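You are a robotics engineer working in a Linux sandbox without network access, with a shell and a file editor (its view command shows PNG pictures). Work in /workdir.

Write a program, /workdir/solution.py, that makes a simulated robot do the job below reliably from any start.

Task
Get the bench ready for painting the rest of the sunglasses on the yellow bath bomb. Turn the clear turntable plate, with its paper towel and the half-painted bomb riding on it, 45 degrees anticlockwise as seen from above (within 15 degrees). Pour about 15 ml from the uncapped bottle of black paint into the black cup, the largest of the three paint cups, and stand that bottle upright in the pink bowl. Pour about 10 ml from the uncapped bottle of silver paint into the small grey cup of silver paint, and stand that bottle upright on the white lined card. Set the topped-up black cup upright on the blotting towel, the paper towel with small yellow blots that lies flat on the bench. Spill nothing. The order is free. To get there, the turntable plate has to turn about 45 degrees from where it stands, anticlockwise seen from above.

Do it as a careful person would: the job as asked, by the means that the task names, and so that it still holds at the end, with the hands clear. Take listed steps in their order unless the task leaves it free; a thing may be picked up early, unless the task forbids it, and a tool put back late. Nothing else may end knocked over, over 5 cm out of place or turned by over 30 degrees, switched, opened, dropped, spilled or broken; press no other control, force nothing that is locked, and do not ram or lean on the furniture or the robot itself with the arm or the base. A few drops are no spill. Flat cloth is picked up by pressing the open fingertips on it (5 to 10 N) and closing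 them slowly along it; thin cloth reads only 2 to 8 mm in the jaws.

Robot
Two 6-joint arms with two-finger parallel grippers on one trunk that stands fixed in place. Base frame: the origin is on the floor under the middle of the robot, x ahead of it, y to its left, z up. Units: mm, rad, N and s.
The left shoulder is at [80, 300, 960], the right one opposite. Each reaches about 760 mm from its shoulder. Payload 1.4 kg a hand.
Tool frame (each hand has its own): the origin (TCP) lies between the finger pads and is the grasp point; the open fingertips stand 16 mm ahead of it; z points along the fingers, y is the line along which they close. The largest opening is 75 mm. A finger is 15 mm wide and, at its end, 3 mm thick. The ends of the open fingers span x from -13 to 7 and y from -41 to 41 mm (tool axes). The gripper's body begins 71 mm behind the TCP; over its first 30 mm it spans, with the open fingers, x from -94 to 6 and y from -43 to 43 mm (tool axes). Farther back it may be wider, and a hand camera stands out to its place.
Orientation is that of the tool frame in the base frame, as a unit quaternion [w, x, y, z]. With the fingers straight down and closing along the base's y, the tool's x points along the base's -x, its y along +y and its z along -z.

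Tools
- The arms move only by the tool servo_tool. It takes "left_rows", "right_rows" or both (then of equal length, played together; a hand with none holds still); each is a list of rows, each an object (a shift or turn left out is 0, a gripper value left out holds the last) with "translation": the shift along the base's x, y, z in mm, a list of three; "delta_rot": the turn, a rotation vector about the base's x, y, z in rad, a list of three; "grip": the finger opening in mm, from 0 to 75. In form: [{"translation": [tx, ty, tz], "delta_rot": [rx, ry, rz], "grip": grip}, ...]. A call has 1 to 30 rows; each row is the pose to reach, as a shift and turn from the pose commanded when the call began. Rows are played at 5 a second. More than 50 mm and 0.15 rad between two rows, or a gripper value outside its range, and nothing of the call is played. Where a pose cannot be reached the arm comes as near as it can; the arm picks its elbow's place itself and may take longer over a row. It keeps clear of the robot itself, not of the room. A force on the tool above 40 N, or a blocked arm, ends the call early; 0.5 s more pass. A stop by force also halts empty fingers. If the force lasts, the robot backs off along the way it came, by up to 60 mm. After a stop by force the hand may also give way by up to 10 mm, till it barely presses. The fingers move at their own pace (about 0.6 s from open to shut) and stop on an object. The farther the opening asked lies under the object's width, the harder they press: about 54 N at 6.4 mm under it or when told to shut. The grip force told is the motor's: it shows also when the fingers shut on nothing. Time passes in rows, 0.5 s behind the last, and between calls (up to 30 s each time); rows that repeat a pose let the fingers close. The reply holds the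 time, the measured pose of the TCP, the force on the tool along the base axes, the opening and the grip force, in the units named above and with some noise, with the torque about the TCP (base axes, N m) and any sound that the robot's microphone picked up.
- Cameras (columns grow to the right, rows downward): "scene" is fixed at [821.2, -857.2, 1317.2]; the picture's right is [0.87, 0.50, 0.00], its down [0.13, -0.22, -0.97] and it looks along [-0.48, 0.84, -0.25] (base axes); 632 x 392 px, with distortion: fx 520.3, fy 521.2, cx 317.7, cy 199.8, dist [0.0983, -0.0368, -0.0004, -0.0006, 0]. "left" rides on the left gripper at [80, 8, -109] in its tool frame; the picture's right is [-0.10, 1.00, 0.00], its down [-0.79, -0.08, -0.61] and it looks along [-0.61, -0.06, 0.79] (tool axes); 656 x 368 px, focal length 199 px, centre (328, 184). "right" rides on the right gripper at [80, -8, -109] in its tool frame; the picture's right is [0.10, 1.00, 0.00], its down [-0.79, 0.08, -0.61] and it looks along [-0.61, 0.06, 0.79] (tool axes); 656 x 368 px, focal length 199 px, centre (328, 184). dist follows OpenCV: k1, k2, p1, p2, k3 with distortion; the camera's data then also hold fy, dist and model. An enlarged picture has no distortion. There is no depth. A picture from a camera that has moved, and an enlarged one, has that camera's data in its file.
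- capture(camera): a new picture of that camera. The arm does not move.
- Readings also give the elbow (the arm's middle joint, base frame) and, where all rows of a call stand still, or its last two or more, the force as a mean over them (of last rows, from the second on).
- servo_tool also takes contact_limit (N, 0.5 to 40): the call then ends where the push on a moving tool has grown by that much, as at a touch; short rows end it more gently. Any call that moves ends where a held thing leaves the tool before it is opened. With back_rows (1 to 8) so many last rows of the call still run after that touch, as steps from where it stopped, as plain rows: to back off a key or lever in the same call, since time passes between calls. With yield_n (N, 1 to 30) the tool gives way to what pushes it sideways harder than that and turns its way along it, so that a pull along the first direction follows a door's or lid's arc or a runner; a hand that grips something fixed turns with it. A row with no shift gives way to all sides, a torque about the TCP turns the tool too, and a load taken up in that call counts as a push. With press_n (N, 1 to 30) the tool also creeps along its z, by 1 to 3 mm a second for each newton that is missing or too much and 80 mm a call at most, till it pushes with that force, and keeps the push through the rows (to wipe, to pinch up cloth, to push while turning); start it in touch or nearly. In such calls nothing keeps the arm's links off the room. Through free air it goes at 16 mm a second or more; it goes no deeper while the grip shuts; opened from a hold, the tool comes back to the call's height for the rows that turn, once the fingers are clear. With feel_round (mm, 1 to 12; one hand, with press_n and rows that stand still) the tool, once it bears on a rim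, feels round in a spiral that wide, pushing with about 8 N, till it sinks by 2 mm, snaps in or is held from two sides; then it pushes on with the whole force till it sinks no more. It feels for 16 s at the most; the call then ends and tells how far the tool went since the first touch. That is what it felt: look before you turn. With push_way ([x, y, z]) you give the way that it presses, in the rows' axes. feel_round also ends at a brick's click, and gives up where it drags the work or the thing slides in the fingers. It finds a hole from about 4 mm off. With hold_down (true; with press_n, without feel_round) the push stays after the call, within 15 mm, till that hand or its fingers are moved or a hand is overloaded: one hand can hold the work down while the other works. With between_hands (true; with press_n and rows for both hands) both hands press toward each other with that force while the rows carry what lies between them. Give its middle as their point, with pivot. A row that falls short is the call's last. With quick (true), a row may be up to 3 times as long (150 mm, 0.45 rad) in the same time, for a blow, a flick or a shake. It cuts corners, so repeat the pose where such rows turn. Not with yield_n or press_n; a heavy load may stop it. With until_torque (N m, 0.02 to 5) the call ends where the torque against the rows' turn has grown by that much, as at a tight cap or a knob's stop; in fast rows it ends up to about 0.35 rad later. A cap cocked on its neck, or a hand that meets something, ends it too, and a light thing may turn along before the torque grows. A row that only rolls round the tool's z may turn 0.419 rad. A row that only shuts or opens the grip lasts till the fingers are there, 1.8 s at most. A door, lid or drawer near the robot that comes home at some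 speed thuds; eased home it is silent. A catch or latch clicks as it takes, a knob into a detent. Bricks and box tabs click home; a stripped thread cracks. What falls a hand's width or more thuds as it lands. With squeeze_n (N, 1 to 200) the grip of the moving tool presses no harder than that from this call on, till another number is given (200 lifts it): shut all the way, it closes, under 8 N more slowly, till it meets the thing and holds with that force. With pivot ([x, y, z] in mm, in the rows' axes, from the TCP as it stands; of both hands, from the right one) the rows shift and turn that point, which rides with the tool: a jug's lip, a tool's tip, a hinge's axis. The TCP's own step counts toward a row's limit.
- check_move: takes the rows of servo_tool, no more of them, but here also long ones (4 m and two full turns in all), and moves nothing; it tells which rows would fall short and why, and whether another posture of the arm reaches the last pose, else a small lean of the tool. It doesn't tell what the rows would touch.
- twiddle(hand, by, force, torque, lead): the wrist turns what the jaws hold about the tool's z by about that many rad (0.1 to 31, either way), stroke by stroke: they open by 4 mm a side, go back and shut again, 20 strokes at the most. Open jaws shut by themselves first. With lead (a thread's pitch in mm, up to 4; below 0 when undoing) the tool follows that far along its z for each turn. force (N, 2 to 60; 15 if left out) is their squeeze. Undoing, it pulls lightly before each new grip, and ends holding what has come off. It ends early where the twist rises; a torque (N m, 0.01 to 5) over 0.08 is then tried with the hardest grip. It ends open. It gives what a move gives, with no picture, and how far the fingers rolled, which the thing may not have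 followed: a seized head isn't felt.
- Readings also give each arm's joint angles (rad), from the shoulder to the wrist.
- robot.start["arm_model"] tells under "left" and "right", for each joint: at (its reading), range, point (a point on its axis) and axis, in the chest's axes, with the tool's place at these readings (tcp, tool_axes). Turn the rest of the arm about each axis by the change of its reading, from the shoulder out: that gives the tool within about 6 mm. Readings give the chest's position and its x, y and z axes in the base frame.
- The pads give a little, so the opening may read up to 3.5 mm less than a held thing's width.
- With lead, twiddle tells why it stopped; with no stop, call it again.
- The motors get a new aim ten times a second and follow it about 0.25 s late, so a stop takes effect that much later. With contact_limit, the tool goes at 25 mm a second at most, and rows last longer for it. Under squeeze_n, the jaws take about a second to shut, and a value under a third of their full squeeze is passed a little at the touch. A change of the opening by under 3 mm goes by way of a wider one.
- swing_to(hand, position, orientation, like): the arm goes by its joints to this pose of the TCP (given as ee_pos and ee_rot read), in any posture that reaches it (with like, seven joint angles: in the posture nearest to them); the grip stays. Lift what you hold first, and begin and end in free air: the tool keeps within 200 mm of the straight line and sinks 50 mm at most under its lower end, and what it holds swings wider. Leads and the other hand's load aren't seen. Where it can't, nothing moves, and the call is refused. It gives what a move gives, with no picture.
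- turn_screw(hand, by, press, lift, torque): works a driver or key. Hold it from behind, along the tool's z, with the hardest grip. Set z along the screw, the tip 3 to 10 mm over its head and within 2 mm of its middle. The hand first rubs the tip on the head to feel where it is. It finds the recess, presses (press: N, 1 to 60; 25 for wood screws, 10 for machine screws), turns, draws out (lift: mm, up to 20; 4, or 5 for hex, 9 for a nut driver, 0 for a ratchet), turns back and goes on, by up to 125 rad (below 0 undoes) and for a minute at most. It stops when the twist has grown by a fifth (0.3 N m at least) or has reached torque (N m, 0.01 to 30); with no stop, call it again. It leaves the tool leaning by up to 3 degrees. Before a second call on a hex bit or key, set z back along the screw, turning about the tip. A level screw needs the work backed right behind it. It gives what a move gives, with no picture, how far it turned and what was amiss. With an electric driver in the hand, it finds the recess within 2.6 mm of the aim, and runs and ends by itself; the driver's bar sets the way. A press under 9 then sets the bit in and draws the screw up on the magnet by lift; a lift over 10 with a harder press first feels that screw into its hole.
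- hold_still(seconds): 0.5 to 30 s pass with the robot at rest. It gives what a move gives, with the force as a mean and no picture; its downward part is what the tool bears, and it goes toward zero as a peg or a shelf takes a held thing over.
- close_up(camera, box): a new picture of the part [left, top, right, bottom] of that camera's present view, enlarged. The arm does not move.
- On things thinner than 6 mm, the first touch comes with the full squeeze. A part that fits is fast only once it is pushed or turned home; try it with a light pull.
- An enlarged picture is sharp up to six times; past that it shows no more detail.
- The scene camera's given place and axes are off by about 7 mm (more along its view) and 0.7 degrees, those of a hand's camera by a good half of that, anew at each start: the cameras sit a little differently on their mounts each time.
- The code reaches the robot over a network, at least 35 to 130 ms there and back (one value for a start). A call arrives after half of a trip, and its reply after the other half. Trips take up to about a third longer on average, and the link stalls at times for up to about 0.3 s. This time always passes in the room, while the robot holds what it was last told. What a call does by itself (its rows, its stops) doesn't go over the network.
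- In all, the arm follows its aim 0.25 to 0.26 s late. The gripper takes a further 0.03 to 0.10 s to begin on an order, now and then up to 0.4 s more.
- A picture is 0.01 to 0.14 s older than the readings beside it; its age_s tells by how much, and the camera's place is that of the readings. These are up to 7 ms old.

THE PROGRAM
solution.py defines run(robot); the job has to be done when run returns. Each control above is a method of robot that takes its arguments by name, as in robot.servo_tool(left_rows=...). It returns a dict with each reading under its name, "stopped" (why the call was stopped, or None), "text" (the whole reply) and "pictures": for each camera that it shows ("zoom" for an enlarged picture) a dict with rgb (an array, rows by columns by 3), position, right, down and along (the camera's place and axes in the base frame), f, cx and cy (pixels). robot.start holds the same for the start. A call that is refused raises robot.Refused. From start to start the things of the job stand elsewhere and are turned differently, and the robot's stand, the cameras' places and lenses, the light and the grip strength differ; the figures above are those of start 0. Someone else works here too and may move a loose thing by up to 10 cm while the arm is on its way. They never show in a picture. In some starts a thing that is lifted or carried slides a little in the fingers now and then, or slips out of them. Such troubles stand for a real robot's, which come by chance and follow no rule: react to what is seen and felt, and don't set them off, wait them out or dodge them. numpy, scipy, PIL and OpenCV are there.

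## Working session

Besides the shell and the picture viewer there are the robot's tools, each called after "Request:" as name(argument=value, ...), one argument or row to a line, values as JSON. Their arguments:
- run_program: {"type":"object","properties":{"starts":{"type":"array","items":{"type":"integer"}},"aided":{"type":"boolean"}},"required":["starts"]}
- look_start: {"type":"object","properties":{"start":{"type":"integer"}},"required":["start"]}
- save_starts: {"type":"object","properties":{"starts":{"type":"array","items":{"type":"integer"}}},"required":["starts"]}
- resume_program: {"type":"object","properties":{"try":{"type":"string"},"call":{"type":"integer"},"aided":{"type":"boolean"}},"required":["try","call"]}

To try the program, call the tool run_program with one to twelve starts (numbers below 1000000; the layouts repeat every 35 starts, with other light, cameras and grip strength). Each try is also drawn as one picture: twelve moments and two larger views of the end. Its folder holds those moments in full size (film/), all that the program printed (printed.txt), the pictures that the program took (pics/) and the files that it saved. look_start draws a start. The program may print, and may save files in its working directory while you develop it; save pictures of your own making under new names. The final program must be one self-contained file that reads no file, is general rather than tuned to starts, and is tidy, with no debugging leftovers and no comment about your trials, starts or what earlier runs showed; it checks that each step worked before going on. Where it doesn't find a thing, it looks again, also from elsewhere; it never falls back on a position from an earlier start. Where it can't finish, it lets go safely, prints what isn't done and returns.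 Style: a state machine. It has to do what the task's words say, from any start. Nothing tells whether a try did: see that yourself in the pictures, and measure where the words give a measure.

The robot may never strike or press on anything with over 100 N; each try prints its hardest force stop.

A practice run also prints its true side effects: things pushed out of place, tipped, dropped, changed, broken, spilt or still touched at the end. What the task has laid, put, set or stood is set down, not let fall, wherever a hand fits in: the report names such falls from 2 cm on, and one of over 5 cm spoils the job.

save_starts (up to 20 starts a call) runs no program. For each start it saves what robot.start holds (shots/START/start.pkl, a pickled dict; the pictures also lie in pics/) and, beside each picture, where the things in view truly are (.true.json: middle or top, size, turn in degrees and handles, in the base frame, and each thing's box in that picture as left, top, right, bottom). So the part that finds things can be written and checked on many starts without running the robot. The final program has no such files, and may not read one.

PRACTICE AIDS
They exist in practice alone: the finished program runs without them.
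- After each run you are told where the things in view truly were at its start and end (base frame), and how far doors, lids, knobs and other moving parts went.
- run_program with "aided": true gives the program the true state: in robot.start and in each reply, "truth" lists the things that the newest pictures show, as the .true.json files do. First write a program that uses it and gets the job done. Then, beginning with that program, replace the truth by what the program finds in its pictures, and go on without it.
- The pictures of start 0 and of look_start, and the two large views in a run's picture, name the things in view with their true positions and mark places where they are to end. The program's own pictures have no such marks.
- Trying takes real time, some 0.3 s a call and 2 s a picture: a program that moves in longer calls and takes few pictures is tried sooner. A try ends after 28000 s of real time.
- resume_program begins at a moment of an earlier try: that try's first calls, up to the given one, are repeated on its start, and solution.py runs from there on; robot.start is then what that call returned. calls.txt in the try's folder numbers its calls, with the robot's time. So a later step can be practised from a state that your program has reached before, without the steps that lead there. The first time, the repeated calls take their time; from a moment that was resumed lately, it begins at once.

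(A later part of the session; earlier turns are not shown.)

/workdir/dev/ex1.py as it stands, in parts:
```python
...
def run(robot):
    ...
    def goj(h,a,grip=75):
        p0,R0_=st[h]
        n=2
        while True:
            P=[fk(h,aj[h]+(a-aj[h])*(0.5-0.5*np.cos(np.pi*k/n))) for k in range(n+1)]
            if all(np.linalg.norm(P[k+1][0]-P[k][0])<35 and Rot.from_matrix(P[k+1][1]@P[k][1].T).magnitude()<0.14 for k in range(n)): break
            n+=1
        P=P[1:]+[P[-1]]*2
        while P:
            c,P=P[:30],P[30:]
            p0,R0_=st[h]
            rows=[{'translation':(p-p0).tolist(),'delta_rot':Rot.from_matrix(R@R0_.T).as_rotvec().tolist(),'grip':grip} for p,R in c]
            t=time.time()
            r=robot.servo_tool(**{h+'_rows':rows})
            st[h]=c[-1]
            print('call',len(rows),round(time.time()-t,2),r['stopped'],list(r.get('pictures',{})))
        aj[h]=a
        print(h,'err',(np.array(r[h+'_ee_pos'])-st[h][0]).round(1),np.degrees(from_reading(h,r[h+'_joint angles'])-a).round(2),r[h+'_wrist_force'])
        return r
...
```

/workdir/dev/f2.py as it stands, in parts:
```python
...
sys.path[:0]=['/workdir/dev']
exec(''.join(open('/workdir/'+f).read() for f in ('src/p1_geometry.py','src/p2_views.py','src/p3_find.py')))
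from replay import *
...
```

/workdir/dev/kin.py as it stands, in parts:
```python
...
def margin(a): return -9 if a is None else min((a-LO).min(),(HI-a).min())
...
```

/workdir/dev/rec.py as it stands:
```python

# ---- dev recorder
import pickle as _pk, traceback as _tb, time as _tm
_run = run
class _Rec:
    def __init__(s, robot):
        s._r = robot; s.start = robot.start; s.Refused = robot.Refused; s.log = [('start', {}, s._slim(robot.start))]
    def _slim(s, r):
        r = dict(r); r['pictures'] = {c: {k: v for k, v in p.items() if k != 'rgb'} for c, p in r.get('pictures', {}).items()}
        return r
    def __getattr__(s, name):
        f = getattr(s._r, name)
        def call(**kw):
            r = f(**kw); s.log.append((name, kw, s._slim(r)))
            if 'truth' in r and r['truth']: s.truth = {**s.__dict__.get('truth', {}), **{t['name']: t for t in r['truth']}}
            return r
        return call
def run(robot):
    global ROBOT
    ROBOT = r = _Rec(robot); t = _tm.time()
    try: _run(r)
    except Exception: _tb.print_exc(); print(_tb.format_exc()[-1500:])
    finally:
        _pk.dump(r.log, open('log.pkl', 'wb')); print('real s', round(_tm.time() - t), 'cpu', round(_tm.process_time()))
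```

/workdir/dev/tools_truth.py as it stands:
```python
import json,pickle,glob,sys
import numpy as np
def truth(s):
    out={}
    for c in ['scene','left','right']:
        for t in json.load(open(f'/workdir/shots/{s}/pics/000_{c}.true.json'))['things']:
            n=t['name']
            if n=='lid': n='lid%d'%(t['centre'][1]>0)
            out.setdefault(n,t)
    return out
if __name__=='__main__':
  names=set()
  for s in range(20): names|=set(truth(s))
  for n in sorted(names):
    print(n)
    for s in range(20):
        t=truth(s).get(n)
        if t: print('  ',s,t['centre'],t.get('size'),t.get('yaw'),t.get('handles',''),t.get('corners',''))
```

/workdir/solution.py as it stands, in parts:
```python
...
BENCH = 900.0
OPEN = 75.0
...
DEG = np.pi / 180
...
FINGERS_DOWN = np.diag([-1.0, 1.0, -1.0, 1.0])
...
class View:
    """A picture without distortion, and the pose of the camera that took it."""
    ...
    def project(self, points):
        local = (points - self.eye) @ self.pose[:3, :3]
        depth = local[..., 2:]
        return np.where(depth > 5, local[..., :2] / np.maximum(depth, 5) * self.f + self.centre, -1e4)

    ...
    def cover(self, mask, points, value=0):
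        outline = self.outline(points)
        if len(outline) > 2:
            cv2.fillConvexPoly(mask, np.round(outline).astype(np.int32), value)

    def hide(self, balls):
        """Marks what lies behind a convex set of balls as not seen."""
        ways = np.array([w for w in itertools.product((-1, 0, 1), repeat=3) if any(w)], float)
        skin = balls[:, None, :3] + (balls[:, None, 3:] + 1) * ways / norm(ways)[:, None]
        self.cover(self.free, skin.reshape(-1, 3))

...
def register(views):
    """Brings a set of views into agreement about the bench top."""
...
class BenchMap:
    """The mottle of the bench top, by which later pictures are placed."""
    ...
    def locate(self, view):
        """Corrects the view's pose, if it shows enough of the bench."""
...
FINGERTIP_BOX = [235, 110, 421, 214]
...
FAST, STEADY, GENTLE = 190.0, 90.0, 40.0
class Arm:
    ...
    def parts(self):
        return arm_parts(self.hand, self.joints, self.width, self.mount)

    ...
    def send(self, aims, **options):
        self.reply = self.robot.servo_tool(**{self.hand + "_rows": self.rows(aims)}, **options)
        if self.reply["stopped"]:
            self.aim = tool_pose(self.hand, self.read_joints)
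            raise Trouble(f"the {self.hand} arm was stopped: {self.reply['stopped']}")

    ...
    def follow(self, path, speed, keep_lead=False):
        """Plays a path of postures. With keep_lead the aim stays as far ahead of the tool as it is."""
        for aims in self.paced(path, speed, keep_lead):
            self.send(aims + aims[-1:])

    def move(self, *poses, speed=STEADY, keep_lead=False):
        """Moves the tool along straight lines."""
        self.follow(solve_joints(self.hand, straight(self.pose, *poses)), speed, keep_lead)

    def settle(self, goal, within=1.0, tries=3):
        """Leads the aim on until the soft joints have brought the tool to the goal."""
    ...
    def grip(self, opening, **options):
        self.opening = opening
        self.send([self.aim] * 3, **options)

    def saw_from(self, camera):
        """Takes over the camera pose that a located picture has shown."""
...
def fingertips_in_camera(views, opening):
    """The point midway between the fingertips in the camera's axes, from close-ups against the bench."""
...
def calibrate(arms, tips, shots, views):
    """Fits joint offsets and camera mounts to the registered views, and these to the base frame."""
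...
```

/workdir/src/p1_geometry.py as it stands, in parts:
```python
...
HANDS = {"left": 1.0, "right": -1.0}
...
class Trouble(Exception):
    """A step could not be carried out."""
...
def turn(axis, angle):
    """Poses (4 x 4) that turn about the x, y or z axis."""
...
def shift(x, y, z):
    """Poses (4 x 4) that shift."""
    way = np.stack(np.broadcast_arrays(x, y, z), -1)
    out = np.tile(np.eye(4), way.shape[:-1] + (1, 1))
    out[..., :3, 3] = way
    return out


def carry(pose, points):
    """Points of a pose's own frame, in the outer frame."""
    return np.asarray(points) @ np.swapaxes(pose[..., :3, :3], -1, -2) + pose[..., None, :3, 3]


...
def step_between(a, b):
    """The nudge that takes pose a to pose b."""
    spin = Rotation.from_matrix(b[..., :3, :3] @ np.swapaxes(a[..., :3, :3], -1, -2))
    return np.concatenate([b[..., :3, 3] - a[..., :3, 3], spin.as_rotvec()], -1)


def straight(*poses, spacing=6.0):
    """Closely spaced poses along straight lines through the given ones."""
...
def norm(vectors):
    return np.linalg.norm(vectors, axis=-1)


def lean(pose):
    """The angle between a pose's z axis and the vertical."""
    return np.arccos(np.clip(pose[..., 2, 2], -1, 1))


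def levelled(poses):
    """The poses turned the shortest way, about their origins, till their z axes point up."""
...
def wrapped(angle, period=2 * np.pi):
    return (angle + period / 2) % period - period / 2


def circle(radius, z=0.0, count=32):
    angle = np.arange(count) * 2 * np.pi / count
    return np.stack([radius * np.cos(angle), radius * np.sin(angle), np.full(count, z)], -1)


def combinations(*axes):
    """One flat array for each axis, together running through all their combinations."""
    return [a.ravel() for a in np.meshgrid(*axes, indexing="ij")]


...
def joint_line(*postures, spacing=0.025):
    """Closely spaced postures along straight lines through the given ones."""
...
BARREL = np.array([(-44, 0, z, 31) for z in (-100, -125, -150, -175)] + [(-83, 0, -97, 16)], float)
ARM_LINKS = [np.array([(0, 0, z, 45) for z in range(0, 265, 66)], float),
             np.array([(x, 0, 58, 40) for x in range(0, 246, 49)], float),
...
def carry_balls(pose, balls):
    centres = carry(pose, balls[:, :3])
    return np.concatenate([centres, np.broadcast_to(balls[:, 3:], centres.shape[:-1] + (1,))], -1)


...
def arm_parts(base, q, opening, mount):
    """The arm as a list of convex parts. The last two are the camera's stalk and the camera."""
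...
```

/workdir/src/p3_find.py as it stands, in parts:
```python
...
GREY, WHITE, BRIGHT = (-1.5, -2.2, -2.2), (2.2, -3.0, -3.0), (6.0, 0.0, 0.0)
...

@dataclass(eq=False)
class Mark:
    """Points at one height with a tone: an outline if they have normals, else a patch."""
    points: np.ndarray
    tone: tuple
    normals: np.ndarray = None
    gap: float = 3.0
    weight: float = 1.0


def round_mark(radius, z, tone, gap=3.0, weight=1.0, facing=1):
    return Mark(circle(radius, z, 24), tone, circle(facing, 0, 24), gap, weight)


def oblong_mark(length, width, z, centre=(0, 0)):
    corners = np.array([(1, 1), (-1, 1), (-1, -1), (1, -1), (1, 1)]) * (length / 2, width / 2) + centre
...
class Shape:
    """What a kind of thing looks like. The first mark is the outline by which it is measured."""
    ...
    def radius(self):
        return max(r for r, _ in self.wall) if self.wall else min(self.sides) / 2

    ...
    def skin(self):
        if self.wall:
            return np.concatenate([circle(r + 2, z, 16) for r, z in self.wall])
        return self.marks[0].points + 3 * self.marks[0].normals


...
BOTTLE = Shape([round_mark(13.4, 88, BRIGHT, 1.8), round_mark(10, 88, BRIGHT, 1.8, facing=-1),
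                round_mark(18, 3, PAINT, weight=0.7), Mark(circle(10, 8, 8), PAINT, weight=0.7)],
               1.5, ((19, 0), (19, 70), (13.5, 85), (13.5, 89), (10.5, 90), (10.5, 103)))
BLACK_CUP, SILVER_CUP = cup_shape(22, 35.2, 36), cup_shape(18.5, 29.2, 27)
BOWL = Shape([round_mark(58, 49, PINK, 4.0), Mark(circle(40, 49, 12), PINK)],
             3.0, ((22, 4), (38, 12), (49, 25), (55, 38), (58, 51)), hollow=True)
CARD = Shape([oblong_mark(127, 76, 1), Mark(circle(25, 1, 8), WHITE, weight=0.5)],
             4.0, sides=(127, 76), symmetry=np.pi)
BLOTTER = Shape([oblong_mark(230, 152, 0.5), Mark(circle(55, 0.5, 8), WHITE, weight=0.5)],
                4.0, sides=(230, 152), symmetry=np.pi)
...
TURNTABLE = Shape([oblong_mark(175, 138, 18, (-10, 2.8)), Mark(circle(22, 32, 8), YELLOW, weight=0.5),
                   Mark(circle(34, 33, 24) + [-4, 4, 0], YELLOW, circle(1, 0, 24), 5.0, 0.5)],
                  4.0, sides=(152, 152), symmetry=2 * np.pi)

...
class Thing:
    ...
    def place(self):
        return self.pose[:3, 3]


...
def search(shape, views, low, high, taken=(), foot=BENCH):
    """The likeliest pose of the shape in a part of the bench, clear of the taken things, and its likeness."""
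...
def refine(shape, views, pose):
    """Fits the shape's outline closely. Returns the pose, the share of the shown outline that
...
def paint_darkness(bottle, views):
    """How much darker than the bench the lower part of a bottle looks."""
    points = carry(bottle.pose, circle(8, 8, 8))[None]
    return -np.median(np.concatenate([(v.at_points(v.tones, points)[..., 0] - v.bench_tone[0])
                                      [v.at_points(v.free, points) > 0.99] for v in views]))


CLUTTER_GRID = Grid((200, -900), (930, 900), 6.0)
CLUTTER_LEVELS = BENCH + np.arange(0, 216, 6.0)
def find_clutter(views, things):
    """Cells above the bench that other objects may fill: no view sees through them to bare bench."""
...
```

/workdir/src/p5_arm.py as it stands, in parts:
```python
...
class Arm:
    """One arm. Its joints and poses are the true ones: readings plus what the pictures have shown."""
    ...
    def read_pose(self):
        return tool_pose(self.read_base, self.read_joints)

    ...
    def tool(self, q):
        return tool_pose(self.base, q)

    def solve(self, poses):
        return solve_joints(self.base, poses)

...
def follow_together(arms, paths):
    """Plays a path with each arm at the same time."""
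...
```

```bash
cd /workdir; python3 - <<'EOF'
p='src/p3_find.py';s=open(p).read()
s=s.replace('''        return max(r for r, _ in self.wall) if self.wall else min(self.sides) / 2''','''        return min(self.sides) / 2 if self.sides else max(r for r, _ in self.wall)''')
s=s.replace('''        if self.wall:
            return np.concatenate([circle(r + 2, z, 16) for r, z in self.wall])
        return self.marks[0].points + 3 * self.marks[0].normals
''','''        if self.sides:
            return self.marks[0].points + 3 * self.marks[0].normals
        return np.concatenate([circle(r + 2, z, 16) for r, z in self.wall])

    @functools.cached_property
    def balls(self):
        radii, heights = np.transpose(self.wall)
        centres = np.concatenate([circle(np.interp(z, heights, radii) - 2, z, 10)
                                  for z in np.linspace(2, self.height - 2, int(self.height / 16) + 1)])
        return np.c_[centres, np.full(len(centres), 2.5)]

    @functools.cached_property
    def distances(self):
        """A table of distances to the wall, by height and by distance from the axis."""
        outline = [(0, self.wall[0][1]), *self.wall] + ([] if self.hollow else [(0, self.height)])
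        outline = [np.round(outline).astype(np.int32)]
        free = cv2.polylines(np.ones((200, 220), np.uint8), outline, False, 0)
        return ndimage.distance_transform_edt(free if self.hollow else cv2.fillPoly(free, outline, 0))
''')
s=s.replace('''                  4.0, sides=(152, 152), symmetry=2 * np.pi)''','''                  4.0, ((120, 0), (120, 21), (45, 22), (45, 55)), sides=(152, 152), symmetry=2 * np.pi)''')
s=s.replace('''CARD = Shape(''','''LID = Shape([round_mark(13.5, 14, WHITE), Mark(circle(8, 14, 8), WHITE)], 2.5, ((14, 0), (14, 16)))
CARD = Shape(''')
open(p,'w').write(s)
EOF
cat > src/p4_plan.py <<'EOF'
# ---------------------------------------------------------------- planning

LEAST_GAP, LEAST_ROOM = 3.0, 0.05
HEADINGS = np.arange(0, 360, 10) * DEG
PARKED = np.array([0.0, -0.45, 0.05, -0.15, 0.0, 0.0])
LIP = np.array([10.0, 0.0, 103.0])
LIP_OVER_RIM, LIP_BEFORE_MIDDLE = 22.0, 8.0
MOST_TILT = 92 * DEG


def pointing(heading, pitch):
    """Tool poses with the fingers along a heading, pitched down from level, closing level."""
    return turn("z", heading) @ turn("y", pitch - np.pi / 2) @ FINGERS_DOWN


def side_grips(pitches, heights):
    """Tool poses in a round thing's own frame."""
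    pitch, height = combinations(pitches, heights)
    return shift(0, 0, height) @ pointing(0, pitch * DEG)


def pouring_pose(cup, heading, spin, tilt):
    """A bottle's poses over the cup, tilted toward a heading, and spun about its own axis."""
    height = cup.shape.height + LIP_OVER_RIM + 125 * np.maximum(np.cos(tilt) - np.cos(78 * DEG), 0)
    return (shift(*cup.place) @ turn("z", heading) @ shift(-LIP_BEFORE_MIDDLE, 0, height)
            @ turn("y", tilt) @ shift(*-LIP) @ turn("z", spin))


def strain(margin, least):
    """A cost that grows as a margin shrinks, and has no bound below the least margin."""
    return np.where(margin > least, 4 * least / np.maximum(margin, least), np.inf)


def look_up(table, *indices):
    return ndimage.map_coordinates(table, indices, order=1, mode="nearest")


def apart(balls, others):
    """The least gap between sets of balls and one other set."""
    gap = np.full(balls.shape[:-2], np.inf)
    for other in others:
        gap = np.minimum(gap, (norm(balls[..., :3] - other[:3]) - balls[..., 3]).min(-1) - other[3])
    return gap


def coarse(balls):
    """Fewer and larger balls that fill the same space."""
    balls = balls.reshape(-1, 4)
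    balls = balls[np.argsort(-balls[:, 3])]
    return balls[np.unique(balls[:, :3] // 25, axis=0, return_index=True)[1]] + [0, 0, 0, 12]


class Planner:
    """Knows what stands on the bench, and picks the ways of working that leave the most room."""

    def __init__(self, things, clutter):
        self.things = things
        self.clutter = (ndimage.distance_transform_edt(~clutter) - 0.5) * CLUTTER_GRID.cell

    def gap(self, balls, things):
        """The least gap between each set of balls and the given things or the clutter."""
        centres = balls[..., :3]
        cells = (centres - [*CLUTTER_GRID.low, BENCH]) / CLUTTER_GRID.cell
        distance = look_up(self.clutter, *np.moveaxis(cells, -1, 0))
        for thing in things:
            if thing.shape.wall:
                local = centres - thing.place
                distance = np.minimum(distance, look_up(thing.shape.distances, local[..., 2], norm(local[..., :2])))
        return (distance - balls[..., 3]).min(-1)

    def others(self, *left_out):
        return [thing for thing in self.things if thing not in left_out]

    def cost(self, arm, q, opening, things):
        """The cost of each of several series of postures."""
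        cost = strain(arm.room(q).min(-1), LEAST_ROOM)
        possible = np.flatnonzero(np.isfinite(cost))
        for some in np.array_split(possible, len(possible) * q.shape[1] // 3000 + 1):
            if len(some):
                balls = arm.balls(q[some], opening)
                over_bench = (balls[..., 2] - 1.25 * balls[..., 3]).min(-1) - BENCH
                cost[some] += strain(np.minimum(self.gap(balls, things), 1.5 * over_bench).min(-1), LEAST_GAP)
        return cost

    def costs(self, arm, series, grips, opening, things):
        """The costs, by grip and series, of leading a thing through several series of poses."""
        return np.array([self.cost(arm, arm.solve(series @ grip), opening, things) for grip in grips])

    def stands(self, arm, thing, spots, grips, extra=0.0):
        """For each grip, the least cost of taking or leaving the thing at one of the spots, and its pose."""
        spot, heading = combinations(np.arange(len(spots)), HEADINGS)
        poses = shift(*np.transpose(spots))[spot] @ turn("z", heading)
        back = HANDLING[thing.shape].slide_in
        way = shift([0, 0, -back, -back, -back], 0, [0, 130, 0, 35, 70])
        costs = self.costs(arm, poses[:, None] @ way, grips, HANDLING[thing.shape].opening, self.others(thing))
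        costs += np.broadcast_to(extra, len(spots))[spot]
        return costs.min(1), poses[costs.argmin(1)]

    def pours(self, arm, bottle, cup, grips):
        """For each grip, the least cost of pouring into the cup, and the heading and spin for it."""
        heading, spin = combinations(HEADINGS, HEADINGS)
        tilts = np.r_[np.array([0, 25, 50, 68, 78]) * DEG, MOST_TILT]
        series = pouring_pose(cup, heading[:, None], spin[:, None], tilts)
        stream = Thing("stream", STREAM, shift(0, 0, cup.shape.height) @ cup.pose)
        costs = self.costs(arm, series, grips, 2 * BOTTLE.radius, self.others(bottle) + [stream])
        balls = carry_balls(series[spin == 0], BOTTLE.balls)
        costs += np.repeat(strain(self.gap(balls, self.others(bottle, cup)).min(-1), 2 * LEAST_GAP), len(HEADINGS))
        return costs.min(1), np.c_[heading, spin][costs.argmin(1)]

    def route(self, arm, goal, other):
        """Postures that take the arm, with its load upright, over everything to the goal posture."""
        paths = []
        for height in (BENCH, 1030, 1070, 1110, 1150):
            first, last = (arm.solve(straight(pose, shift(0, 0, max(height - pose[2, 3], 0)) @ pose))
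                           for pose in (arm.pose, arm.tool(goal)))
            for via in ([], [PARKED]) if arm.load is None else ([],):
                across = joint_line(first[-1], *via, last[-1])
                if arm.load:
                    across = arm.solve(levelled(arm.tool(across) @ arm.hold) @ np.linalg.inv(arm.hold))
                paths.append(np.concatenate([first, across, last[::-1]]))
        costs = [self.route_cost(arm, path, coarse(other.balls(other.joints, OPEN))) for path in paths]
        if not np.isfinite(min(costs)):
            raise Trouble(f"no clear way was found for the {arm.hand} arm")
        return paths[np.argmin(costs)]

    def route_cost(self, arm, path, other_arm):
        """Margins count in full only away from the path's two ends, which are given."""
        tools = arm.tool(path)
        steps = step_between(tools[:-1], tools[1:])
        along = np.r_[0, np.cumsum(norm(steps[:, :3]) + 100 * norm(steps[:, 3:]))]
        inside = np.minimum(along, along[-1] - along)
        balls = arm.balls(path, arm.opening if arm.load is None else arm.width)
        if arm.load:
            balls = np.concatenate([balls, carry_balls(tools @ arm.hold, arm.load.shape.balls)], -2)
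        lowest = (balls[..., 2] - balls[..., 3]).min(-1) - BENCH
        gap = np.min([self.gap(balls, self.others(arm.load)), lowest, apart(balls, other_arm)], 0)
        room = arm.room(path)
        ends = [0, -1]
        if gap.min() < min(LEAST_GAP, gap[ends].min() - 1) or room.min() < min(0, room[ends].min() - 0.01):
            return np.inf
        aside = np.minimum(*(norm(tools[:, :2, 3] - tools[k, :2, 3]) for k in ends))
        tight = np.maximum(np.minimum(30, 0.4 * inside) - gap, 0).max()
        low = np.maximum(np.minimum(BOTTLE.height + 12, 3 * aside) - lowest, 0).max()
        return tight + 0.2 * low + along[-1] / 100

    def lookout(self, arm, target, points, working):
        """A posture from which the arm's camera looks down on the points, past the working arm's balls."""
        heading, pitch, distance, roll = combinations(HEADINGS, np.array([40, 48, 56, 64]) * DEG,
                                                      (210, 260, 320, 400, 500), np.array([-60, 0, 60]) * DEG)
        aside = turn("x", -27 * DEG)
        eyes = (shift(*target) @ pointing(heading, pitch) @ turn("z", roll + np.pi / 2) @ shift(0, 0, -distance))
        q = arm.solve(eyes @ aside @ np.linalg.inv(arm.mount))
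        cost = self.cost(arm, q[:, None], OPEN, self.things) + distance / 200 + np.abs(pitch / DEG - 52) / 12
        working = np.concatenate(working)
        for k in np.flatnonzero(np.isfinite(cost)):
            sights = np.linspace(points, eyes[k, :3, 3], int(distance[k] / 8), axis=1)[:, 3:]
            sights = np.concatenate([sights, np.zeros_like(sights[..., :1])], -1)
            blocked = np.minimum(apart(sights, working[-1]), self.gap(sights[:, 3:], self.things)) < 3
            cost[k] += 8 * blocked.mean()
        return q[cost.argmin()]
EOF
```

```text
(no output)
```

```bash
cd /workdir; python3 - <<'EOF'
p='src/p4_plan.py';s=open(p).read()
i=s.index("    def lookout(")
s=s[:i]+'''    def lookouts(self, arm, points, swept, in_the_way):
        """Postures, the best first, from which the arm's camera looks down on the points.
        They keep clear of the swept balls, and look past those in the way."""
        heading, pitch, distance, roll = combinations(HEADINGS, np.array([36, 44, 52, 60]) * DEG,
                                                      (220, 280, 360, 460, 580), np.array([30, 90, 150]) * DEG)
        eyes = shift(*points.mean(0)) @ pointing(heading, pitch) @ turn("z", roll) @ shift(0, 0, -distance)
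        q = arm.solve(eyes @ turn("x", -27 * DEG) @ np.linalg.inv(arm.mount))
        cost = self.cost(arm, q[:, None], OPEN, self.things) + distance / 250 + np.abs(pitch / DEG - 50) / 15
        q, eyes, cost = (values[np.isfinite(cost)] for values in (q, eyes, cost))
        ways = eyes[:, None, :3, 3] - points
        sights = points[:, None] + (ways / norm(ways)[..., None])[:, :, None] * np.geomspace(40, 260, 24)[:, None]
        sights = np.concatenate([sights, np.zeros_like(sights[..., :1])], -1)
        tall = [thing for thing in self.things if thing.shape is BOTTLE]
        cost += 8 * (np.minimum(apart(sights, in_the_way), self.gap(sights, tall)) < 5).mean(1)
        cost += strain(apart(arm.balls(q, OPEN), coarse(swept)), 15)
        return q[np.argsort(cost)[:np.isfinite(cost).sum()]]


'''
s=s.replace('''def pouring_pose(''','''@dataclass
class Handling:
    """How a kind of thing is gripped. The fingers come down slide_in short of it, and close with squeeze."""
    grips: np.ndarray
    opening: float
    slide_in: float
    squeeze: float


HANDLING = {BOTTLE: Handling(side_grips([24, 30, 36, 43, 50, 58, 125, 135, 145], [44, 52, 60]), 66.0, 0.0, 45.0),
            BLACK_CUP: Handling(side_grips([36, 40, 45, 52, 60, 70, 80], [24, 29]), OPEN, 34.0, 12.0)}
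STREAM = Shape([], 0.0, ((13, 0), (13, LIP_OVER_RIM + 4)))


def pouring_pose(''')
open(p,'w').write(s)
EOF
cat > dev/pl1.py <<'EOF'
import sys,time,pickle
sys.path[:0]=['/workdir/dev']
exec(''.join(open('/workdir/src/'+f).read() for f in ('p1_geometry.py','p2_views.py','p3_find.py','p4_plan.py','p5_arm.py')))
from tools_truth import truth
np.set_printoptions(precision=1,suppress=True,linewidth=200)
class R: start=pickle.load(open('/workdir/shots/0/start.pkl','rb'))
SH={'turntable plate':TURNTABLE,'black paint bottle':BOTTLE,'silver paint bottle':BOTTLE,'black paint cup':BLACK_CUP,'silver paint cup':SILVER_CUP,'pink weighing bowl':BOWL,'batch card':CARD,'blotting paper towel':BLOTTER}
def world(s):
    T=truth(s);W={n:Thing(n,sh,shift(*T[n]['centre'][:2],900)@turn('z',T[n].get('yaw',0)*DEG)) for n,sh in SH.items() if n in T}
    if len(W)<8: return None,None
    pv=W['turntable plate'].place;W['turntable plate'].pose=shift(*pv)@turn('z',32.5*DEG)
    for k,y in enumerate((389,-291)): W[f'lid{k}']=Thing('lid',LID,shift(*(pv+[-272,y,0])))
    c=np.zeros(CLUTTER_GRID.shape+CLUTTER_LEVELS.shape,bool)
    for x,y,r,h in ((-72,-311,45,80),(-132,-416,42,72),(-102,514,60,60),(30,225,40,45)): c[norm(CLUTTER_GRID.xy-pv[:2]-[x,y])<r,:h//6+1]=True
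    return W,Planner(list(W.values()),c)
if __name__=='__main__':
  arms=[Arm(R,h) for h in HANDS]
  for s in eval(sys.argv[1]):
    W,P=world(s)
    if W is None: print(s,'incomplete');continue
    for b,c,d,z in (('black paint bottle','black paint cup','pink weighing bowl',7),('silver paint bottle','silver paint cup','batch card',2)):
        t0=time.time();G=HANDLING[BOTTLE].grips;o=[]
        for a in arms:
            c1,_=P.stands(a,W[b],[W[b].place],G);c3,_=P.stands(a,W[b],[W[d].place+[0,0,z]],G);ok=np.isfinite(c1+c3)
            if not ok.any(): o.append('%s: - (%.1f %.1f)'%(a.hand[0],c1.min(),c3.min()));continue
            c2,hs=P.pours(a,W[b],W[c],G[ok]);k=(c1[ok]+c2+c3[ok]).argmin();g=G[ok][k]
            o.append('%s: %.1f %.1f %.1f th %d h %d %s'%(a.hand[0],c1[ok][k],c2[k],c3[ok][k],round(np.arctan2(-g[2,2],g[0,2])/DEG),g[2,3],wrapped(hs[k])/DEG))
        print(s,b[:6],' | '.join(o),'%.1fs'%(time.time()-t0),flush=True)
EOF
python3 dev/pl1.py "range(0,35,2)" > /tmp/a.txt & python3 dev/pl1.py "range(1,35,2)" > /tmp/b.txt; wait; sort -n /tmp/a.txt /tmp/b.txt
```

```text
0 black  l: 2.4 2.8 2.4 th 30 h 52 [ 50. -30.] | r: - (inf 2.6) 0.9s
0 silver l: 3.3 2.8 2.4 th 24 h 60 [ 40. -30.] | r: 2.4 2.7 2.4 th 30 h 44 [110. -40.] 0.9s
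1 black  l: - (inf 2.5) | r: 2.3 2.9 2.5 th 30 h 44 [-100.   30.] 0.9s
1 silver l: - (inf inf) | r: 2.4 2.7 2.4 th 30 h 44 [ 60. -40.] 0.9s
2 black  l: 2.3 2.9 2.4 th 30 h 44 [-110.   30.] | r: - (inf 2.4) 0.7s
2 silver l: - (inf 2.4) | r: 2.3 2.9 2.4 th 30 h 44 [-20.  40.] 0.8s
3 black  l: 2.4 2.9 2.4 th 30 h 52 [ 80. -30.] | r: - (inf inf) 0.9s
3 silver l: 2.4 2.7 2.4 th 24 h 60 [ 50. -30.] | r: 2.4 2.7 2.3 th 30 h 44 [120. -40.] 0.8s
4 black  l: 2.3 2.7 2.5 th 30 h 52 [ 80. -30.] | r: - (inf 2.7) 0.7s
4 silver l: 2.5 2.8 2.4 th 24 h 60 [ 50. -30.] | r: 2.3 2.7 2.4 th 30 h 44 [120. -40.] 0.8s
5 black  l: 2.3 2.8 2.4 th 30 h 44 [ 40. -30.] | r: - (inf 2.4) 0.8s
5 silver l: - (2.4 inf) | r: 2.4 2.7 2.4 th 30 h 44 [110. -40.] 0.8s
6 black  l: 2.3 2.8 2.4 th 30 h 44 [ 50. -30.] | r: - (inf 2.8) 0.8s
6 silver l: 2.4 2.8 2.4 th 30 h 44 [ 40. -40.] | r: 2.3 2.6 2.4 th 30 h 44 [110. -40.] 1.2s
7 black  l: 2.3 2.8 2.4 th 30 h 52 [ 40. -30.] | r: 2.6 2.7 2.5 th 24 h 60 [-40.  30.] 0.9s
7 silver l: - (inf 2.6) | r: 2.3 2.8 2.5 th 30 h 44 [110. -40.] 0.7s
8 black  l: 2.3 2.7 2.4 th 30 h 44 [ 60. -30.] | r: - (inf inf) 0.8s
8 silver l: 2.3 3.0 2.4 th 30 h 44 [ 90. -40.] | r: 2.5 inf 2.4 th 24 h 60 [0. 0.] 0.7s
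9 black  l: 2.3 2.8 2.5 th 30 h 52 [-120.   30.] | r: - (inf 2.6) 0.8s
9 silver l: - (2.4 inf) | r: 2.4 2.6 2.3 th 30 h 44 [100. -40.] 0.8s
10 black  l: 2.4 2.8 2.4 th 30 h 44 [-90.  30.] | r: - (inf 2.7) 0.7s
10 silver l: - (inf 2.4) | r: 2.3 2.7 2.3 th 30 h 44 [120. -40.] 0.9s
11 black  l: 2.3 2.8 2.5 th 30 h 44 [-110.   30.] | r: 4.4 3.3 2.7 th 24 h 60 [-40.  30.] 0.9s
11 silver l: 2.4 2.9 2.5 th 24 h 60 [ 40. -30.] | r: 2.3 2.8 2.4 th 30 h 44 [110. -40.] 1.2s
12 black  l: 2.3 2.8 2.4 th 30 h 52 [-80.  30.] | r: - (inf 2.4) 0.9s
12 silver l: 2.4 2.6 2.5 th 30 h 44 [ 50. -40.] | r: 2.3 3.0 2.4 th 30 h 44 [120. -40.] 0.9s
13 black  l: 2.3 2.7 2.4 th 30 h 44 [ 50. -30.] | r: - (inf inf) 0.8s
13 silver l: 2.5 2.8 2.4 th 30 h 44 [ 50. -40.] | r: 2.3 2.8 2.4 th 30 h 44 [110. -40.] 0.8s
14 black  l: 2.3 2.7 2.4 th 30 h 44 [ 40. -30.] | r: - (inf inf) 0.7s
14 silver l: 2.4 2.9 2.4 th 30 h 44 [ 50. -40.] | r: 2.4 2.7 2.4 th 30 h 44 [110. -40.] 1.0s
15 black  l: 2.3 2.8 2.5 th 30 h 44 [ 40. -30.] | r: - (inf 2.5) 0.9s
15 silver l: 2.4 3.0 2.5 th 24 h 60 [-100.   30.] | r: 2.3 3.0 2.4 th 30 h 44 [120. -40.] 0.8s
16 black  l: 2.3 2.8 2.4 th 30 h 52 [ 50. -30.] | r: - (inf 2.6) 0.8s
16 silver l: 2.5 3.2 2.3 th 24 h 60 [ 50. -40.] | r: 2.3 2.7 2.4 th 30 h 44 [110. -40.] 0.8s
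17 black  l: 2.4 2.7 2.4 th 30 h 52 [ 70. -30.] | r: - (inf inf) 0.9s
17 silver l: 2.4 2.7 2.4 th 30 h 44 [ 50. -40.] | r: 2.3 3.2 2.4 th 30 h 44 [120. -40.] 0.9s
18 black  l: 2.4 2.8 2.5 th 30 h 44 [-110.   30.] | r: - (inf 2.5) 0.8s
18 silver l: 2.4 2.7 2.4 th 24 h 60 [ 40. -30.] | r: 2.4 2.6 2.4 th 30 h 44 [110. -40.] 0.9s
19 black  l: 2.3 2.8 2.4 th 30 h 52 [-110.   30.] | r: - (inf inf) 0.8s
19 silver l: 2.8 2.9 2.5 th 24 h 60 [ 40. -30.] | r: 2.3 2.9 2.4 th 30 h 44 [110. -40.] 0.8s
20 black  l: 2.3 2.9 2.4 th 30 h 44 [-120.   30.] | r: - (inf 2.4) 0.7s
20 silver l: - (inf 2.4) | r: 2.3 2.9 2.4 th 30 h 44 [100. -40.] 0.9s
21 black  l: 2.4 3.5 2.4 th 24 h 60 [ 30. -30.] | r: - (inf 2.7) 0.8s
21 silver l: 2.4 2.9 2.4 th 24 h 60 [ 30. -30.] | r: 2.4 2.8 2.4 th 30 h 44 [120. -30.] 1.0s
22 black  l: 2.4 2.9 2.5 th 30 h 52 [-120.   30.] | r: 2.8 3.0 2.6 th 24 h 60 [-30.  30.] 0.9s
22 silver l: 2.5 2.8 2.4 th 24 h 60 [ 30. -30.] | r: 2.3 2.7 2.4 th 30 h 44 [110. -40.] 1.0s
23 black  l: 2.3 2.7 2.4 th 30 h 52 [ 40. -30.] | r: - (inf 2.5) 0.8s
23 silver l: - (inf 2.4) | r: 2.3 2.7 2.4 th 30 h 44 [110. -40.] 0.7s
24 black  l: 2.4 2.8 2.4 th 30 h 52 [-110.   30.] | r: - (inf 2.4) 0.8s
24 silver l: - (inf 2.3) | r: 2.3 2.7 2.4 th 30 h 44 [110. -40.] 0.8s
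25 black  l: 2.3 2.9 2.4 th 30 h 44 [ 40. -30.] | r: - (inf 2.4) 0.9s
25 silver l: 2.5 3.0 2.4 th 24 h 60 [ 40. -30.] | r: 2.3 2.8 2.4 th 30 h 44 [110. -40.] 1.0s
26 black  l: 2.4 inf 2.5 th 24 h 60 [0. 0.] | r: 2.4 3.5 2.4 th 30 h 44 [-100.   30.] 0.9s
26 silver l: - (inf inf) | r: 2.3 2.8 2.3 th 30 h 44 [ 60. -40.] 0.7s
27 black  l: 2.3 2.7 2.4 th 30 h 44 [ 40. -30.] | r: - (inf inf) 0.7s
27 silver l: 2.4 inf 2.4 th 24 h 60 [0. 0.] | r: 2.3 2.7 2.4 th 30 h 44 [-60.  40.] 0.9s
28 black  l: 2.3 2.8 2.4 th 30 h 44 [-110.   30.] | r: - (inf inf) 0.6s
28 silver l: 2.4 2.8 2.4 th 24 h 60 [ 40. -30.] | r: 2.3 2.7 2.4 th 30 h 44 [120. -40.] 1.0s
29 black  l: 2.3 2.8 2.4 th 30 h 52 [ 50. -30.] | r: 4.4 3.1 2.6 th 24 h 60 [-30.  30.] 0.8s
29 silver l: - (inf 2.4) | r: 2.3 2.7 2.4 th 30 h 44 [110. -40.] 0.9s
30 black  l: 2.3 2.8 2.4 th 30 h 44 [ 40. -30.] | r: - (inf inf) 0.7s
30 silver l: 2.6 2.9 2.4 th 24 h 60 [ 40. -30.] | r: 2.3 2.7 2.4 th 30 h 44 [110. -40.] 0.9s
31 black  l: 2.4 2.8 2.4 th 30 h 44 [-120.   30.] | r: - (inf 2.9) 0.8s
31 silver l: - (2.3 inf) | r: 2.3 2.8 2.3 th 30 h 44 [110. -40.] 0.8s
32 black  l: 2.3 2.8 2.4 th 30 h 52 [ 50. -30.] | r: - (inf 2.4) 0.9s
32 silver l: - (inf 2.4) | r: 2.3 2.7 2.4 th 30 h 44 [100. -40.] 0.8s
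33 black  l: 2.3 2.7 2.4 th 30 h 52 [ 40. -30.] | r: - (inf 2.4) 0.8s
33 silver l: 2.6 3.7 2.4 th 24 h 60 [ 50. -40.] | r: 2.3 2.7 2.4 th 30 h 44 [110. -40.] 0.7s
34 black  l: 2.3 2.9 2.4 th 30 h 44 [-110.   30.] | r: - (inf inf) 0.6s
34 silver l: 2.7 2.9 2.4 th 24 h 60 [ 50. -30.] | r: 2.3 2.9 2.4 th 30 h 44 [110. -40.] 0.7s
```

```bash
cd /workdir; sed -i 's/for z in range(0, 265, 66)/for z in range(66, 265, 66)/' src/p1_geometry.py
cat > src/p6_eyes.py <<'EOF'
# ---------------------------------------------------------------- keeping track of the bench

SURVEY = np.array([[0.0, 0.05, -0.35, -0.1, 0.0, 0.0], [0.45, 0.42, -0.6, -0.1, -0.6, 1.7],
                   [-0.2, 0.5, -0.7, -0.1, -0.6, 2.0], [0.0, 0.75, -1.05, -0.4, -0.1, 1.2],
                   [-0.5, 0.2, -0.45, -0.1, 0.0, 0.3], [0.5, 0.45, -0.8, -0.1, 0.0, -0.5],
                   [0.2, 0.5, -0.7, -0.1, 0.6, -2.0], [-0.45, 0.42, -0.6, -0.1, 0.6, -1.7]])
SEARCHED = ((300, -780), (900, 680))
SOUGHT = [("turntable", TURNTABLE), ("blotting towel", BLOTTER), ("pink bowl", BOWL), ("card", CARD),
          ("black cup", BLACK_CUP), ("silver cup", SILVER_CUP), ("black bottle", BOTTLE), ("silver bottle", BOTTLE)]


class Bench:
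    """The robot's two arms, its cameras, and what these have shown of the bench."""

    def __init__(self, robot):
        self.robot = robot
        self.arms = [Arm(robot, hand) for hand in HANDS]
        self.things = {}
        self.map = self.scene_pose = self.planner = None

    def other(self, arm):
        return self.arms[1 - self.arms.index(arm)]

    def picture(self, camera):
        return self.robot.capture(camera=camera)["pictures"][camera]

    def enlarged(self, camera, box):
        return self.robot.close_up(camera=camera, box=box)["pictures"]["zoom"]

    def survey(self):
        """Maps the bench top and calibrates the arms. Returns the views taken."""
        arms = self.arms
        follow_together(arms, [arm.solve(straight(arm.pose, shift(0, 0, max(1030 - arm.pose[2, 3], 0)) @ arm.pose))
                               for arm in arms])
        shots, close_ups, readings = [[], []], [[], []], {}
        for k, posture in enumerate(SURVEY):
            follow_together(arms, [joint_line(arm.joints, posture) for arm in arms])
            views = [View(self.picture(camera)) for camera in [*HANDS] + ["scene"] * (k == 0)]
            readings.update((view, [arm.read_joints for arm in arms]) for view in views)
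            for arm, view, taken, enlarged in zip(arms, views, shots, close_ups):
                taken.append((arm.read_joints, view))
                if k in (1, 2, 6):
                    enlarged.append(View(self.enlarged(arm.hand, FINGERTIP_BOX)))
        views = list(readings)
        register(views)
        self.rms = calibrate(arms, [fingertips_in_camera(v, arm.width) for v, arm in zip(close_ups, arms)], shots, views)
        self.scene_pose = views[2].pose
        views = [view for view in views if view.located]
        for view in views:
            for arm, q in zip(arms, readings[view]):
                for part in arm_parts(arm.base, q + arm.offset, arm.width, arm.mount):
                    view.hide(part)
        self.map = BenchMap(views)
        return views

    def find_things(self, views):
        found = []
        for name, shape in SOUGHT + [("lid", LID), ("other lid", LID)]:
            high = SEARCHED[1] if shape.sides and shape is not CARD else (690, SEARCHED[1][1])
            pose, fit = search(shape, views, SEARCHED[0], high, found)
            print(name, pose[:2, 3].round(), round(float(fit), 2))
            found.append(Thing(name, shape, refine(shape, views, pose)[0]))
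        self.things = {thing.name: thing for thing in found}
        black, silver = self.things["black bottle"], self.things["silver bottle"]
        if paint_darkness(black, views) < paint_darkness(silver, views):
            black.pose, silver.pose = silver.pose, black.pose
        self.planner = Planner(found, find_clutter(views, found))

    def hide_arms(self, view, loads=True):
        for arm in self.arms:
            for part in arm.parts():
                view.hide(part)
            if arm.load and loads:
                view.cover(view.free, carry(arm.pose @ arm.hold, arm.load.shape.skin()))

    def view(self, arm):
        """A picture from the arm's camera. Placed on the map, it also corrects the arm's pose."""
        view = View(self.picture(arm.hand), arm.pose @ arm.mount)
        self.hide_arms(view)
        self.map.locate(view)
        if view.located:
            arm.saw_from(view.pose)
        return view

    def close_up(self, arm, view, points):
        """An enlarged picture of the points, from where the arm has just taken the view."""
        pixels = view.project(points)
        low, high = pixels.min(0), pixels.max(0)
        size = np.clip(1.1 * ((high - low) / view.size).max(), 1 / 6, 1) * view.size
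        corner = np.clip((low + high - size) / 2, 0, view.size - size)
        close = View(self.enlarged(arm.hand, np.r_[corner, corner + size].round().astype(int).tolist()), view.pose)
        close.bench_tone = view.bench_tone
        self.hide_arms(close, loads=False)
        return close

    def go(self, arm, posture, speed=FAST):
        arm.follow(self.planner.route(arm, posture, self.other(arm)), speed)


EOF
cat > build.sh <<'EOF'
#!/bin/bash
# ./build.sh [extra dev files...]  -> solution.py ; no args = final build
cd /workdir; cat src/p[1-9]*.py "$@" > solution.py; python3 -m py_compile solution.py && wc -l solution.py; rm -rf __pycache__
EOF
chmod +x build.sh
cat > dev/ex4.py <<'EOF'
def T(name):
    t=ROBOT.truth[name];return {k:t[k] for k in t if k not in('name','box','size')}
def run(robot):
    np.set_printoptions(precision=1,suppress=True,linewidth=200)
    B=Bench(robot);B.find_things(B.survey());P=B.planner;W=B.things;print('rms',B.rms)
    follow_together(B.arms,[joint_line(a.joints,PARKED) for a in B.arms])
    D=[]
    def see(a,tag,pts=None):
        v=B.view(a);print(tag,a.hand,v.located,step_between(v.expected,v.pose)/[1,1,1,DEG,DEG,DEG])
        D.append((tag,a.hand,v.rgb,v.f,v.centre,v.pose,v.bench_tone,arm.pose,arm.hold,arm.width,arm.mount,dict(ROBOT.truth)))
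        if pts is not None:
            z=B.close_up(a,v,pts);D.append((tag+'z',a.hand,z.rgb,z.f,z.centre,z.pose,v.bench_tone,arm.pose,arm.hold,arm.width,arm.mount,dict(ROBOT.truth)))
        return v
    try:
      for b,c,d,z in (('black bottle','black cup','pink bowl',7),('silver bottle','silver cup','card',2)):
        tn=b.replace(' ',' paint ');b,c,d=W[b],W[c],W[d];G=HANDLING[BOTTLE].grips;best=[]
        for a in B.arms:
            c1,p1=P.stands(a,b,[b.place],G);c3,p3=P.stands(a,b,[d.place+[0,0,z]],G);c2,hs=P.pours(a,b,c,G);k=(c1+c2+c3).argmin()
            best.append(((c1+c2+c3)[k],a,G[k],p1[k],hs[k],p3[k]))
        _,arm,g,p1,hs,p3=min(best,key=lambda x:x[0]);ob=B.other(arm)
        print(arm.hand,round(np.arctan2(-g[2,2],g[0,2])/DEG),g[2,3],hs/DEG)
        arm.opening=66
        B.go(arm,arm.solve(shift(0,0,95)@p1@g));v=see(arm,'hover')
        print('refine',refine(BOTTLE,[v],b.pose)[0][:2,3]-b.place[:2],refine(BOTTLE,[v],b.pose)[1:])
        arm.move(p1@g);arm.settle(p1@g);see(arm,'at')
        arm.grip(0,squeeze_n=45);print('width',arm.width,arm.reply[arm.hand+'_gripper_force'])
        arm.load,arm.hold=b,np.linalg.inv(g);see(arm,'closed',carry(arm.pose@arm.hold,BOTTLE.skin()));print(T(tn))
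        tool=lambda t:pouring_pose(c,*hs,np.asarray(t)*DEG)@g
        B.go(arm,arm.solve(tool(0)),140);see(arm,'over',carry(arm.pose@arm.hold,BOTTLE.skin()));print(T(tn),carry(arm.pose@arm.hold,[[0,0,51.5]]))
        ts=tool(np.array([0,20,40,60,75,90]));sw=np.concatenate([arm.balls(arm.solve(ts),38),carry_balls(ts@arm.hold,BOTTLE.balls)],1)
        L=P.lookouts(ob,carry(c.pose,circle(c.shape.radius*.6,c.shape.height*.7,8)),sw,sw[-2]);print('lookouts',len(L))
        B.go(ob,L[0]);pts=np.r_[carry(c.pose,c.shape.skin()),carry(c.pose,circle(20,c.shape.height+45))]
        see(ob,'t0',pts);last=0
        for t in (60,68,72,74,76,78,80,82,84)[:9 if z>5 else 8]:
            arm.follow(arm.solve(tool(np.linspace(last,t,20))),90 if t==60 else 30,keep_lead=last>0);last=t
            if t==60: see(arm,'own60');arm.settle(tool(60))
            r=robot.hold_still(seconds=2)
            see(ob,f't{t}',pts);print('  tilt %.1f'%(lean(arm.pose@arm.hold)/DEG),T(tn),carry(arm.pose@arm.hold,[[0,0,51.5]]),r['clock'],[l for l in r['text'].split('\n') if 'ound' in l])
        robot.hold_still(seconds=8);see(ob,'late',pts);see(arm,'ownlate')
        arm.follow(arm.solve(tool(np.linspace(last,0,40))),90);see(ob,'back',np.r_[pts,carry(arm.pose@arm.hold,BOTTLE.skin())]);see(arm,'ownback',carry(arm.pose@arm.hold,BOTTLE.skin()))
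        B.go(ob,PARKED)
        B.go(arm,arm.solve(shift(0,0,70)@p3@g),140);see(arm,'above',carry(arm.pose@arm.hold,BOTTLE.skin()))
        arm.move(shift(0,0,8)@p3@g);arm.settle(shift(0,0,6)@p3@g)
        for k in range(6):
            arm.send([shift(0,0,-2)@arm.aim]*3);print('down',(arm.pose@arm.hold)[2,3].round(1),(arm.aim[2,3]-arm.read_pose[2,3]).round(1),arm.reply[arm.hand+'_wrist_force'])
        see(arm,'down');print(T(tn))
        arm.grip(62);arm.load=None;arm.move(shift(0,0,95)@arm.pose);see(arm,'left');print(T(tn))
        B.go(arm,PARKED)
    finally:
        import pickle;pickle.dump((D,{n:t.pose for n,t in W.items()}),open('D.pkl','wb'))
EOF
./build.sh dev/ex4.py dev/rec.py; python3 dev/pl1.py "[0,1,21,26]"
```

```text
1195 solution.py
0 black  l: 0.8 2.7 0.9 th 30 h 60 [ 50. -20.] | r: - (inf 1.2) 0.9s
0 silver l: 2.7 2.3 1.4 th 24 h 60 [ 40. -30.] | r: 0.6 2.9 0.6 th 30 h 60 [110. -30.] 0.9s
1 black  l: - (inf 1.0) | r: 0.8 2.9 0.9 th 30 h 60 [-90.  20.] 0.8s
1 silver l: - (inf inf) | r: 0.6 2.6 0.6 th 30 h 60 [ 60. -20.] 0.8s
21 black  l: 0.9 4.0 1.0 th 30 h 52 [ 30. -20.] | r: - (inf 1.4) 0.8s
21 silver l: 0.8 2.7 0.8 th 30 h 60 [ 40. -20.] | r: 0.7 2.8 0.6 th 30 h 60 [130. -20.] 1.0s
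26 black  l: 1.8 inf 1.0 th 24 h 60 [0. 0.] | r: 0.9 3.3 1.1 th 30 h 52 [-100.   30.] 0.9s
26 silver l: - (inf inf) | r: 0.6 2.7 0.6 th 30 h 60 [ 60. -20.] 0.7s
```

Request:
run_program(
  starts=[0],
  aided=true,
)

```text
start 0: the program ran to its end; ended at 276 s after 194 calls; force stops 0; side effects: none; picture: runs/006_start0/film.png
truly, at the start (base frame, mm): turntable plate middle [772.0, -29.0, 916.0], turned to 0.0 degrees (shut 0.0, open 360.0); black paint bottle middle [505.0, 194.0, 951.0], turned 179.0 degrees; black paint cup middle [445.0, 93.0, 918.0], turned 84.0 degrees; pink weighing bowl middle [381.0, 242.0, 926.0], turned -107.0 degrees; silver paint bottle middle [493.0, -187.0, 951.0], turned -129.0 degrees; silver paint cup middle [490.0, -26.0, 914.0], turned -169.0 degrees; batch card middle [371.0, -124.0, 901.0], turned 177.0 degrees; blotting paper towel middle [719.0, 149.0, 900.0], its own corners [[605.0, 225.0, 900.0], [605.0, 75.0, 900.0], [833.0, 74.0, 900.0], [833.0, 224.0, 900.0]], 100% lying open; lid middle [500.0, 360.0, 907.0], turned -90.0 degrees; lid middle [500.0, -320.0, 907.0], turned -90.0 degrees; stirring stick middle [670.0, 265.0, 901.0], turned -12.0 degrees; blue mould plunger middle [640.0, -445.0, 932.0], turned -90.0 degrees; unpainted bath bomb middle [670.0, 485.0, 935.0], turned -145.0 degrees; mint green paintbrush middle [637.0, 55.0, 904.0], turned -12.0 degrees
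truly, at the end (base frame, mm): turntable plate middle [772.0, -29.0, 916.0], turned to 0.0 degrees (shut 0.0, open 360.0); black paint bottle middle [384.0, 243.0, 958.0], turned 99.0 degrees; black paint cup middle [445.0, 93.0, 918.0], turned 84.0 degrees; pink weighing bowl middle [381.0, 242.0, 926.0], turned -107.0 degrees; silver paint bottle middle [373.0, -123.0, 954.0], turned -49.0 degrees; silver paint cup middle [490.0, -26.0, 914.0], turned -170.0 degrees; batch card middle [372.0, -124.0, 901.0], turned 177.0 degrees; blotting paper towel middle [719.0, 149.0, 900.0], its own corners [[605.0, 225.0, 900.0], [605.0, 75.0, 900.0], [833.0, 74.0, 900.0], [833.0, 224.0, 900.0]], 100% lying open; lid middle [500.0, -320.0, 907.0], turned -90.0 degrees; lid middle [500.0, 360.0, 907.0], turned -90.0 degrees
truly, parts that move: turntable plate turns from 0 (shut) to 360 (open) degrees: 0 at the start, 0 to 0 on the way, 0 at the end; kitchen scale tare button slides from 0 (shut) to 2 (open) mm: -0 at the start, -0 to -0 on the way, -0 at the end
 [493.0, -187.0, 951.0], 'yaw': -129.0, 'tilt': 0, 'foot_top_z': [900.0, 1003.0]}
over right True [ 2.  -2.6 -1.  -0.6 -0.  -0.4]
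{'centre': [499.0, -46.0, 999.0], 'yaw': -40.0, 'tilt': 1, 'foot_top_z': [947.0, 1051.0]} [[498.8 -43.8 996.2]]
lookouts 37
t0 left True [-0.8  1.2  1.1  0.  -0.1  0.4]
own60 right True [-0.5  2.1 -0.5  0.5 -0.   0. ]
t60 left True [ 0.1 -0.3 -0.1  0.   0.  -0.1]
  tilt 59.9 {'centre': [507.0, -76.0, 968.0], 'yaw': -20.0, 'tilt': 60, 'foot_top_z': [920.0, 1017.0]} [[508.3 -76.6 968.3]] 198.1 []
t68 left True [ 0.  -0.4 -0.3  0.  -0.  -0. ]
  tilt 67.9 {'centre': [510.0, -79.0, 960.0], 'yaw': -12.0, 'tilt': 68, 'foot_top_z': [917.0, 1004.0]} [[510.4 -78.9 960.7]] 203.7 []
t72 left True [ 0.1 -0.1 -0.2 -0.   0.  -0. ]
  tilt 71.8 {'centre': [510.0, -80.0, 953.0], 'yaw': -8.0, 'tilt': 72, 'foot_top_z': [912.0, 994.0]} [[510.7 -79.6 954.6]] 208.7 []
t74 left True [-0.1 -0.1  0.   0.  -0.  -0. ]
  tilt 73.8 {'centre': [509.0, -80.0, 951.0], 'yaw': -5.0, 'tilt': 74, 'foot_top_z': [912.0, 991.0]} [[510.1 -80.1 952.1]] 213.3 []
t76 left True [-0.  -0.2 -0.3 -0.  -0.   0. ]
  tilt 75.8 {'centre': [509.0, -80.0, 949.0], 'yaw': -3.0, 'tilt': 76, 'foot_top_z': [911.0, 987.0]} [[510.1 -80.3 949.7]] 217.9 []
t78 left True [ 0.  -0.1 -0.   0.  -0.  -0. ]
  tilt 77.9 {'centre': [510.0, -79.0, 947.0], 'yaw': 0.0, 'tilt': 78, 'foot_top_z': [911.0, 984.0]} [[510.6 -79.7 947.9]] 222.5 []
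t80 left True [-0.  -0.1 -0.4 -0.  -0.   0. ]
  tilt 79.8 {'centre': [510.0, -80.0, 946.0], 'yaw': 3.0, 'tilt': 80, 'foot_top_z': [911.0, 981.0]} [[510.6 -80.9 946.8]] 227.2 []
t82 left True [ 0.  -0.1  0.1  0.  -0.  -0. ]
  tilt 81.8 {'centre': [510.0, -80.0, 947.0], 'yaw': 6.0, 'tilt': 82, 'foot_top_z': [914.0, 981.0]} [[511.  -80.5 949.2]] 231.8 []
late left True [ 0.1 -0.1 -0.1 -0.  -0.  -0. ]
ownlate right True [ 0.2  0.8 -1.1  0.1  0.   0. ]
back left True [-0.  -0.1 -0.   0.  -0.  -0. ]
ownback right True [-0.5 -1.4 -0.5 -0.5 -0.2  0. ]
above right True [-1.1 -0.2  0.7  0.2 -0.2 -0.1]
down 906.0 0.7 [-1.3, 0.5, 0.0]
down 905.9 -1.1 [-0.6, 0.7, 2.3]
down 904.0 -1.3 [0.1, -0.2, 0.8]
down 902.2 -1.5 [1.0, 0.1, 0.9]
down 899.8 -1.1 [-0.4, 0.3, 0.9]
down 898.9 -2.2 [-0.5, -0.1, 0.9]
down right False [0. 0. 0. 0. 0. 0.]
{'centre': [373.0, -123.0, 954.0], 'yaw': -49.0, 'tilt': 0, 'foot_top_z': [902.0, 1006.0]}
left right True [ 0.1 -0.2  0.5  0.  -0.1  0.1]
{'centre': [373.0, -123.0, 954.0], 'yaw': -49.0, 'tilt': 0, 'foot_top_z': [902.0, 1005.0]}
real s 663 cpu 28
```

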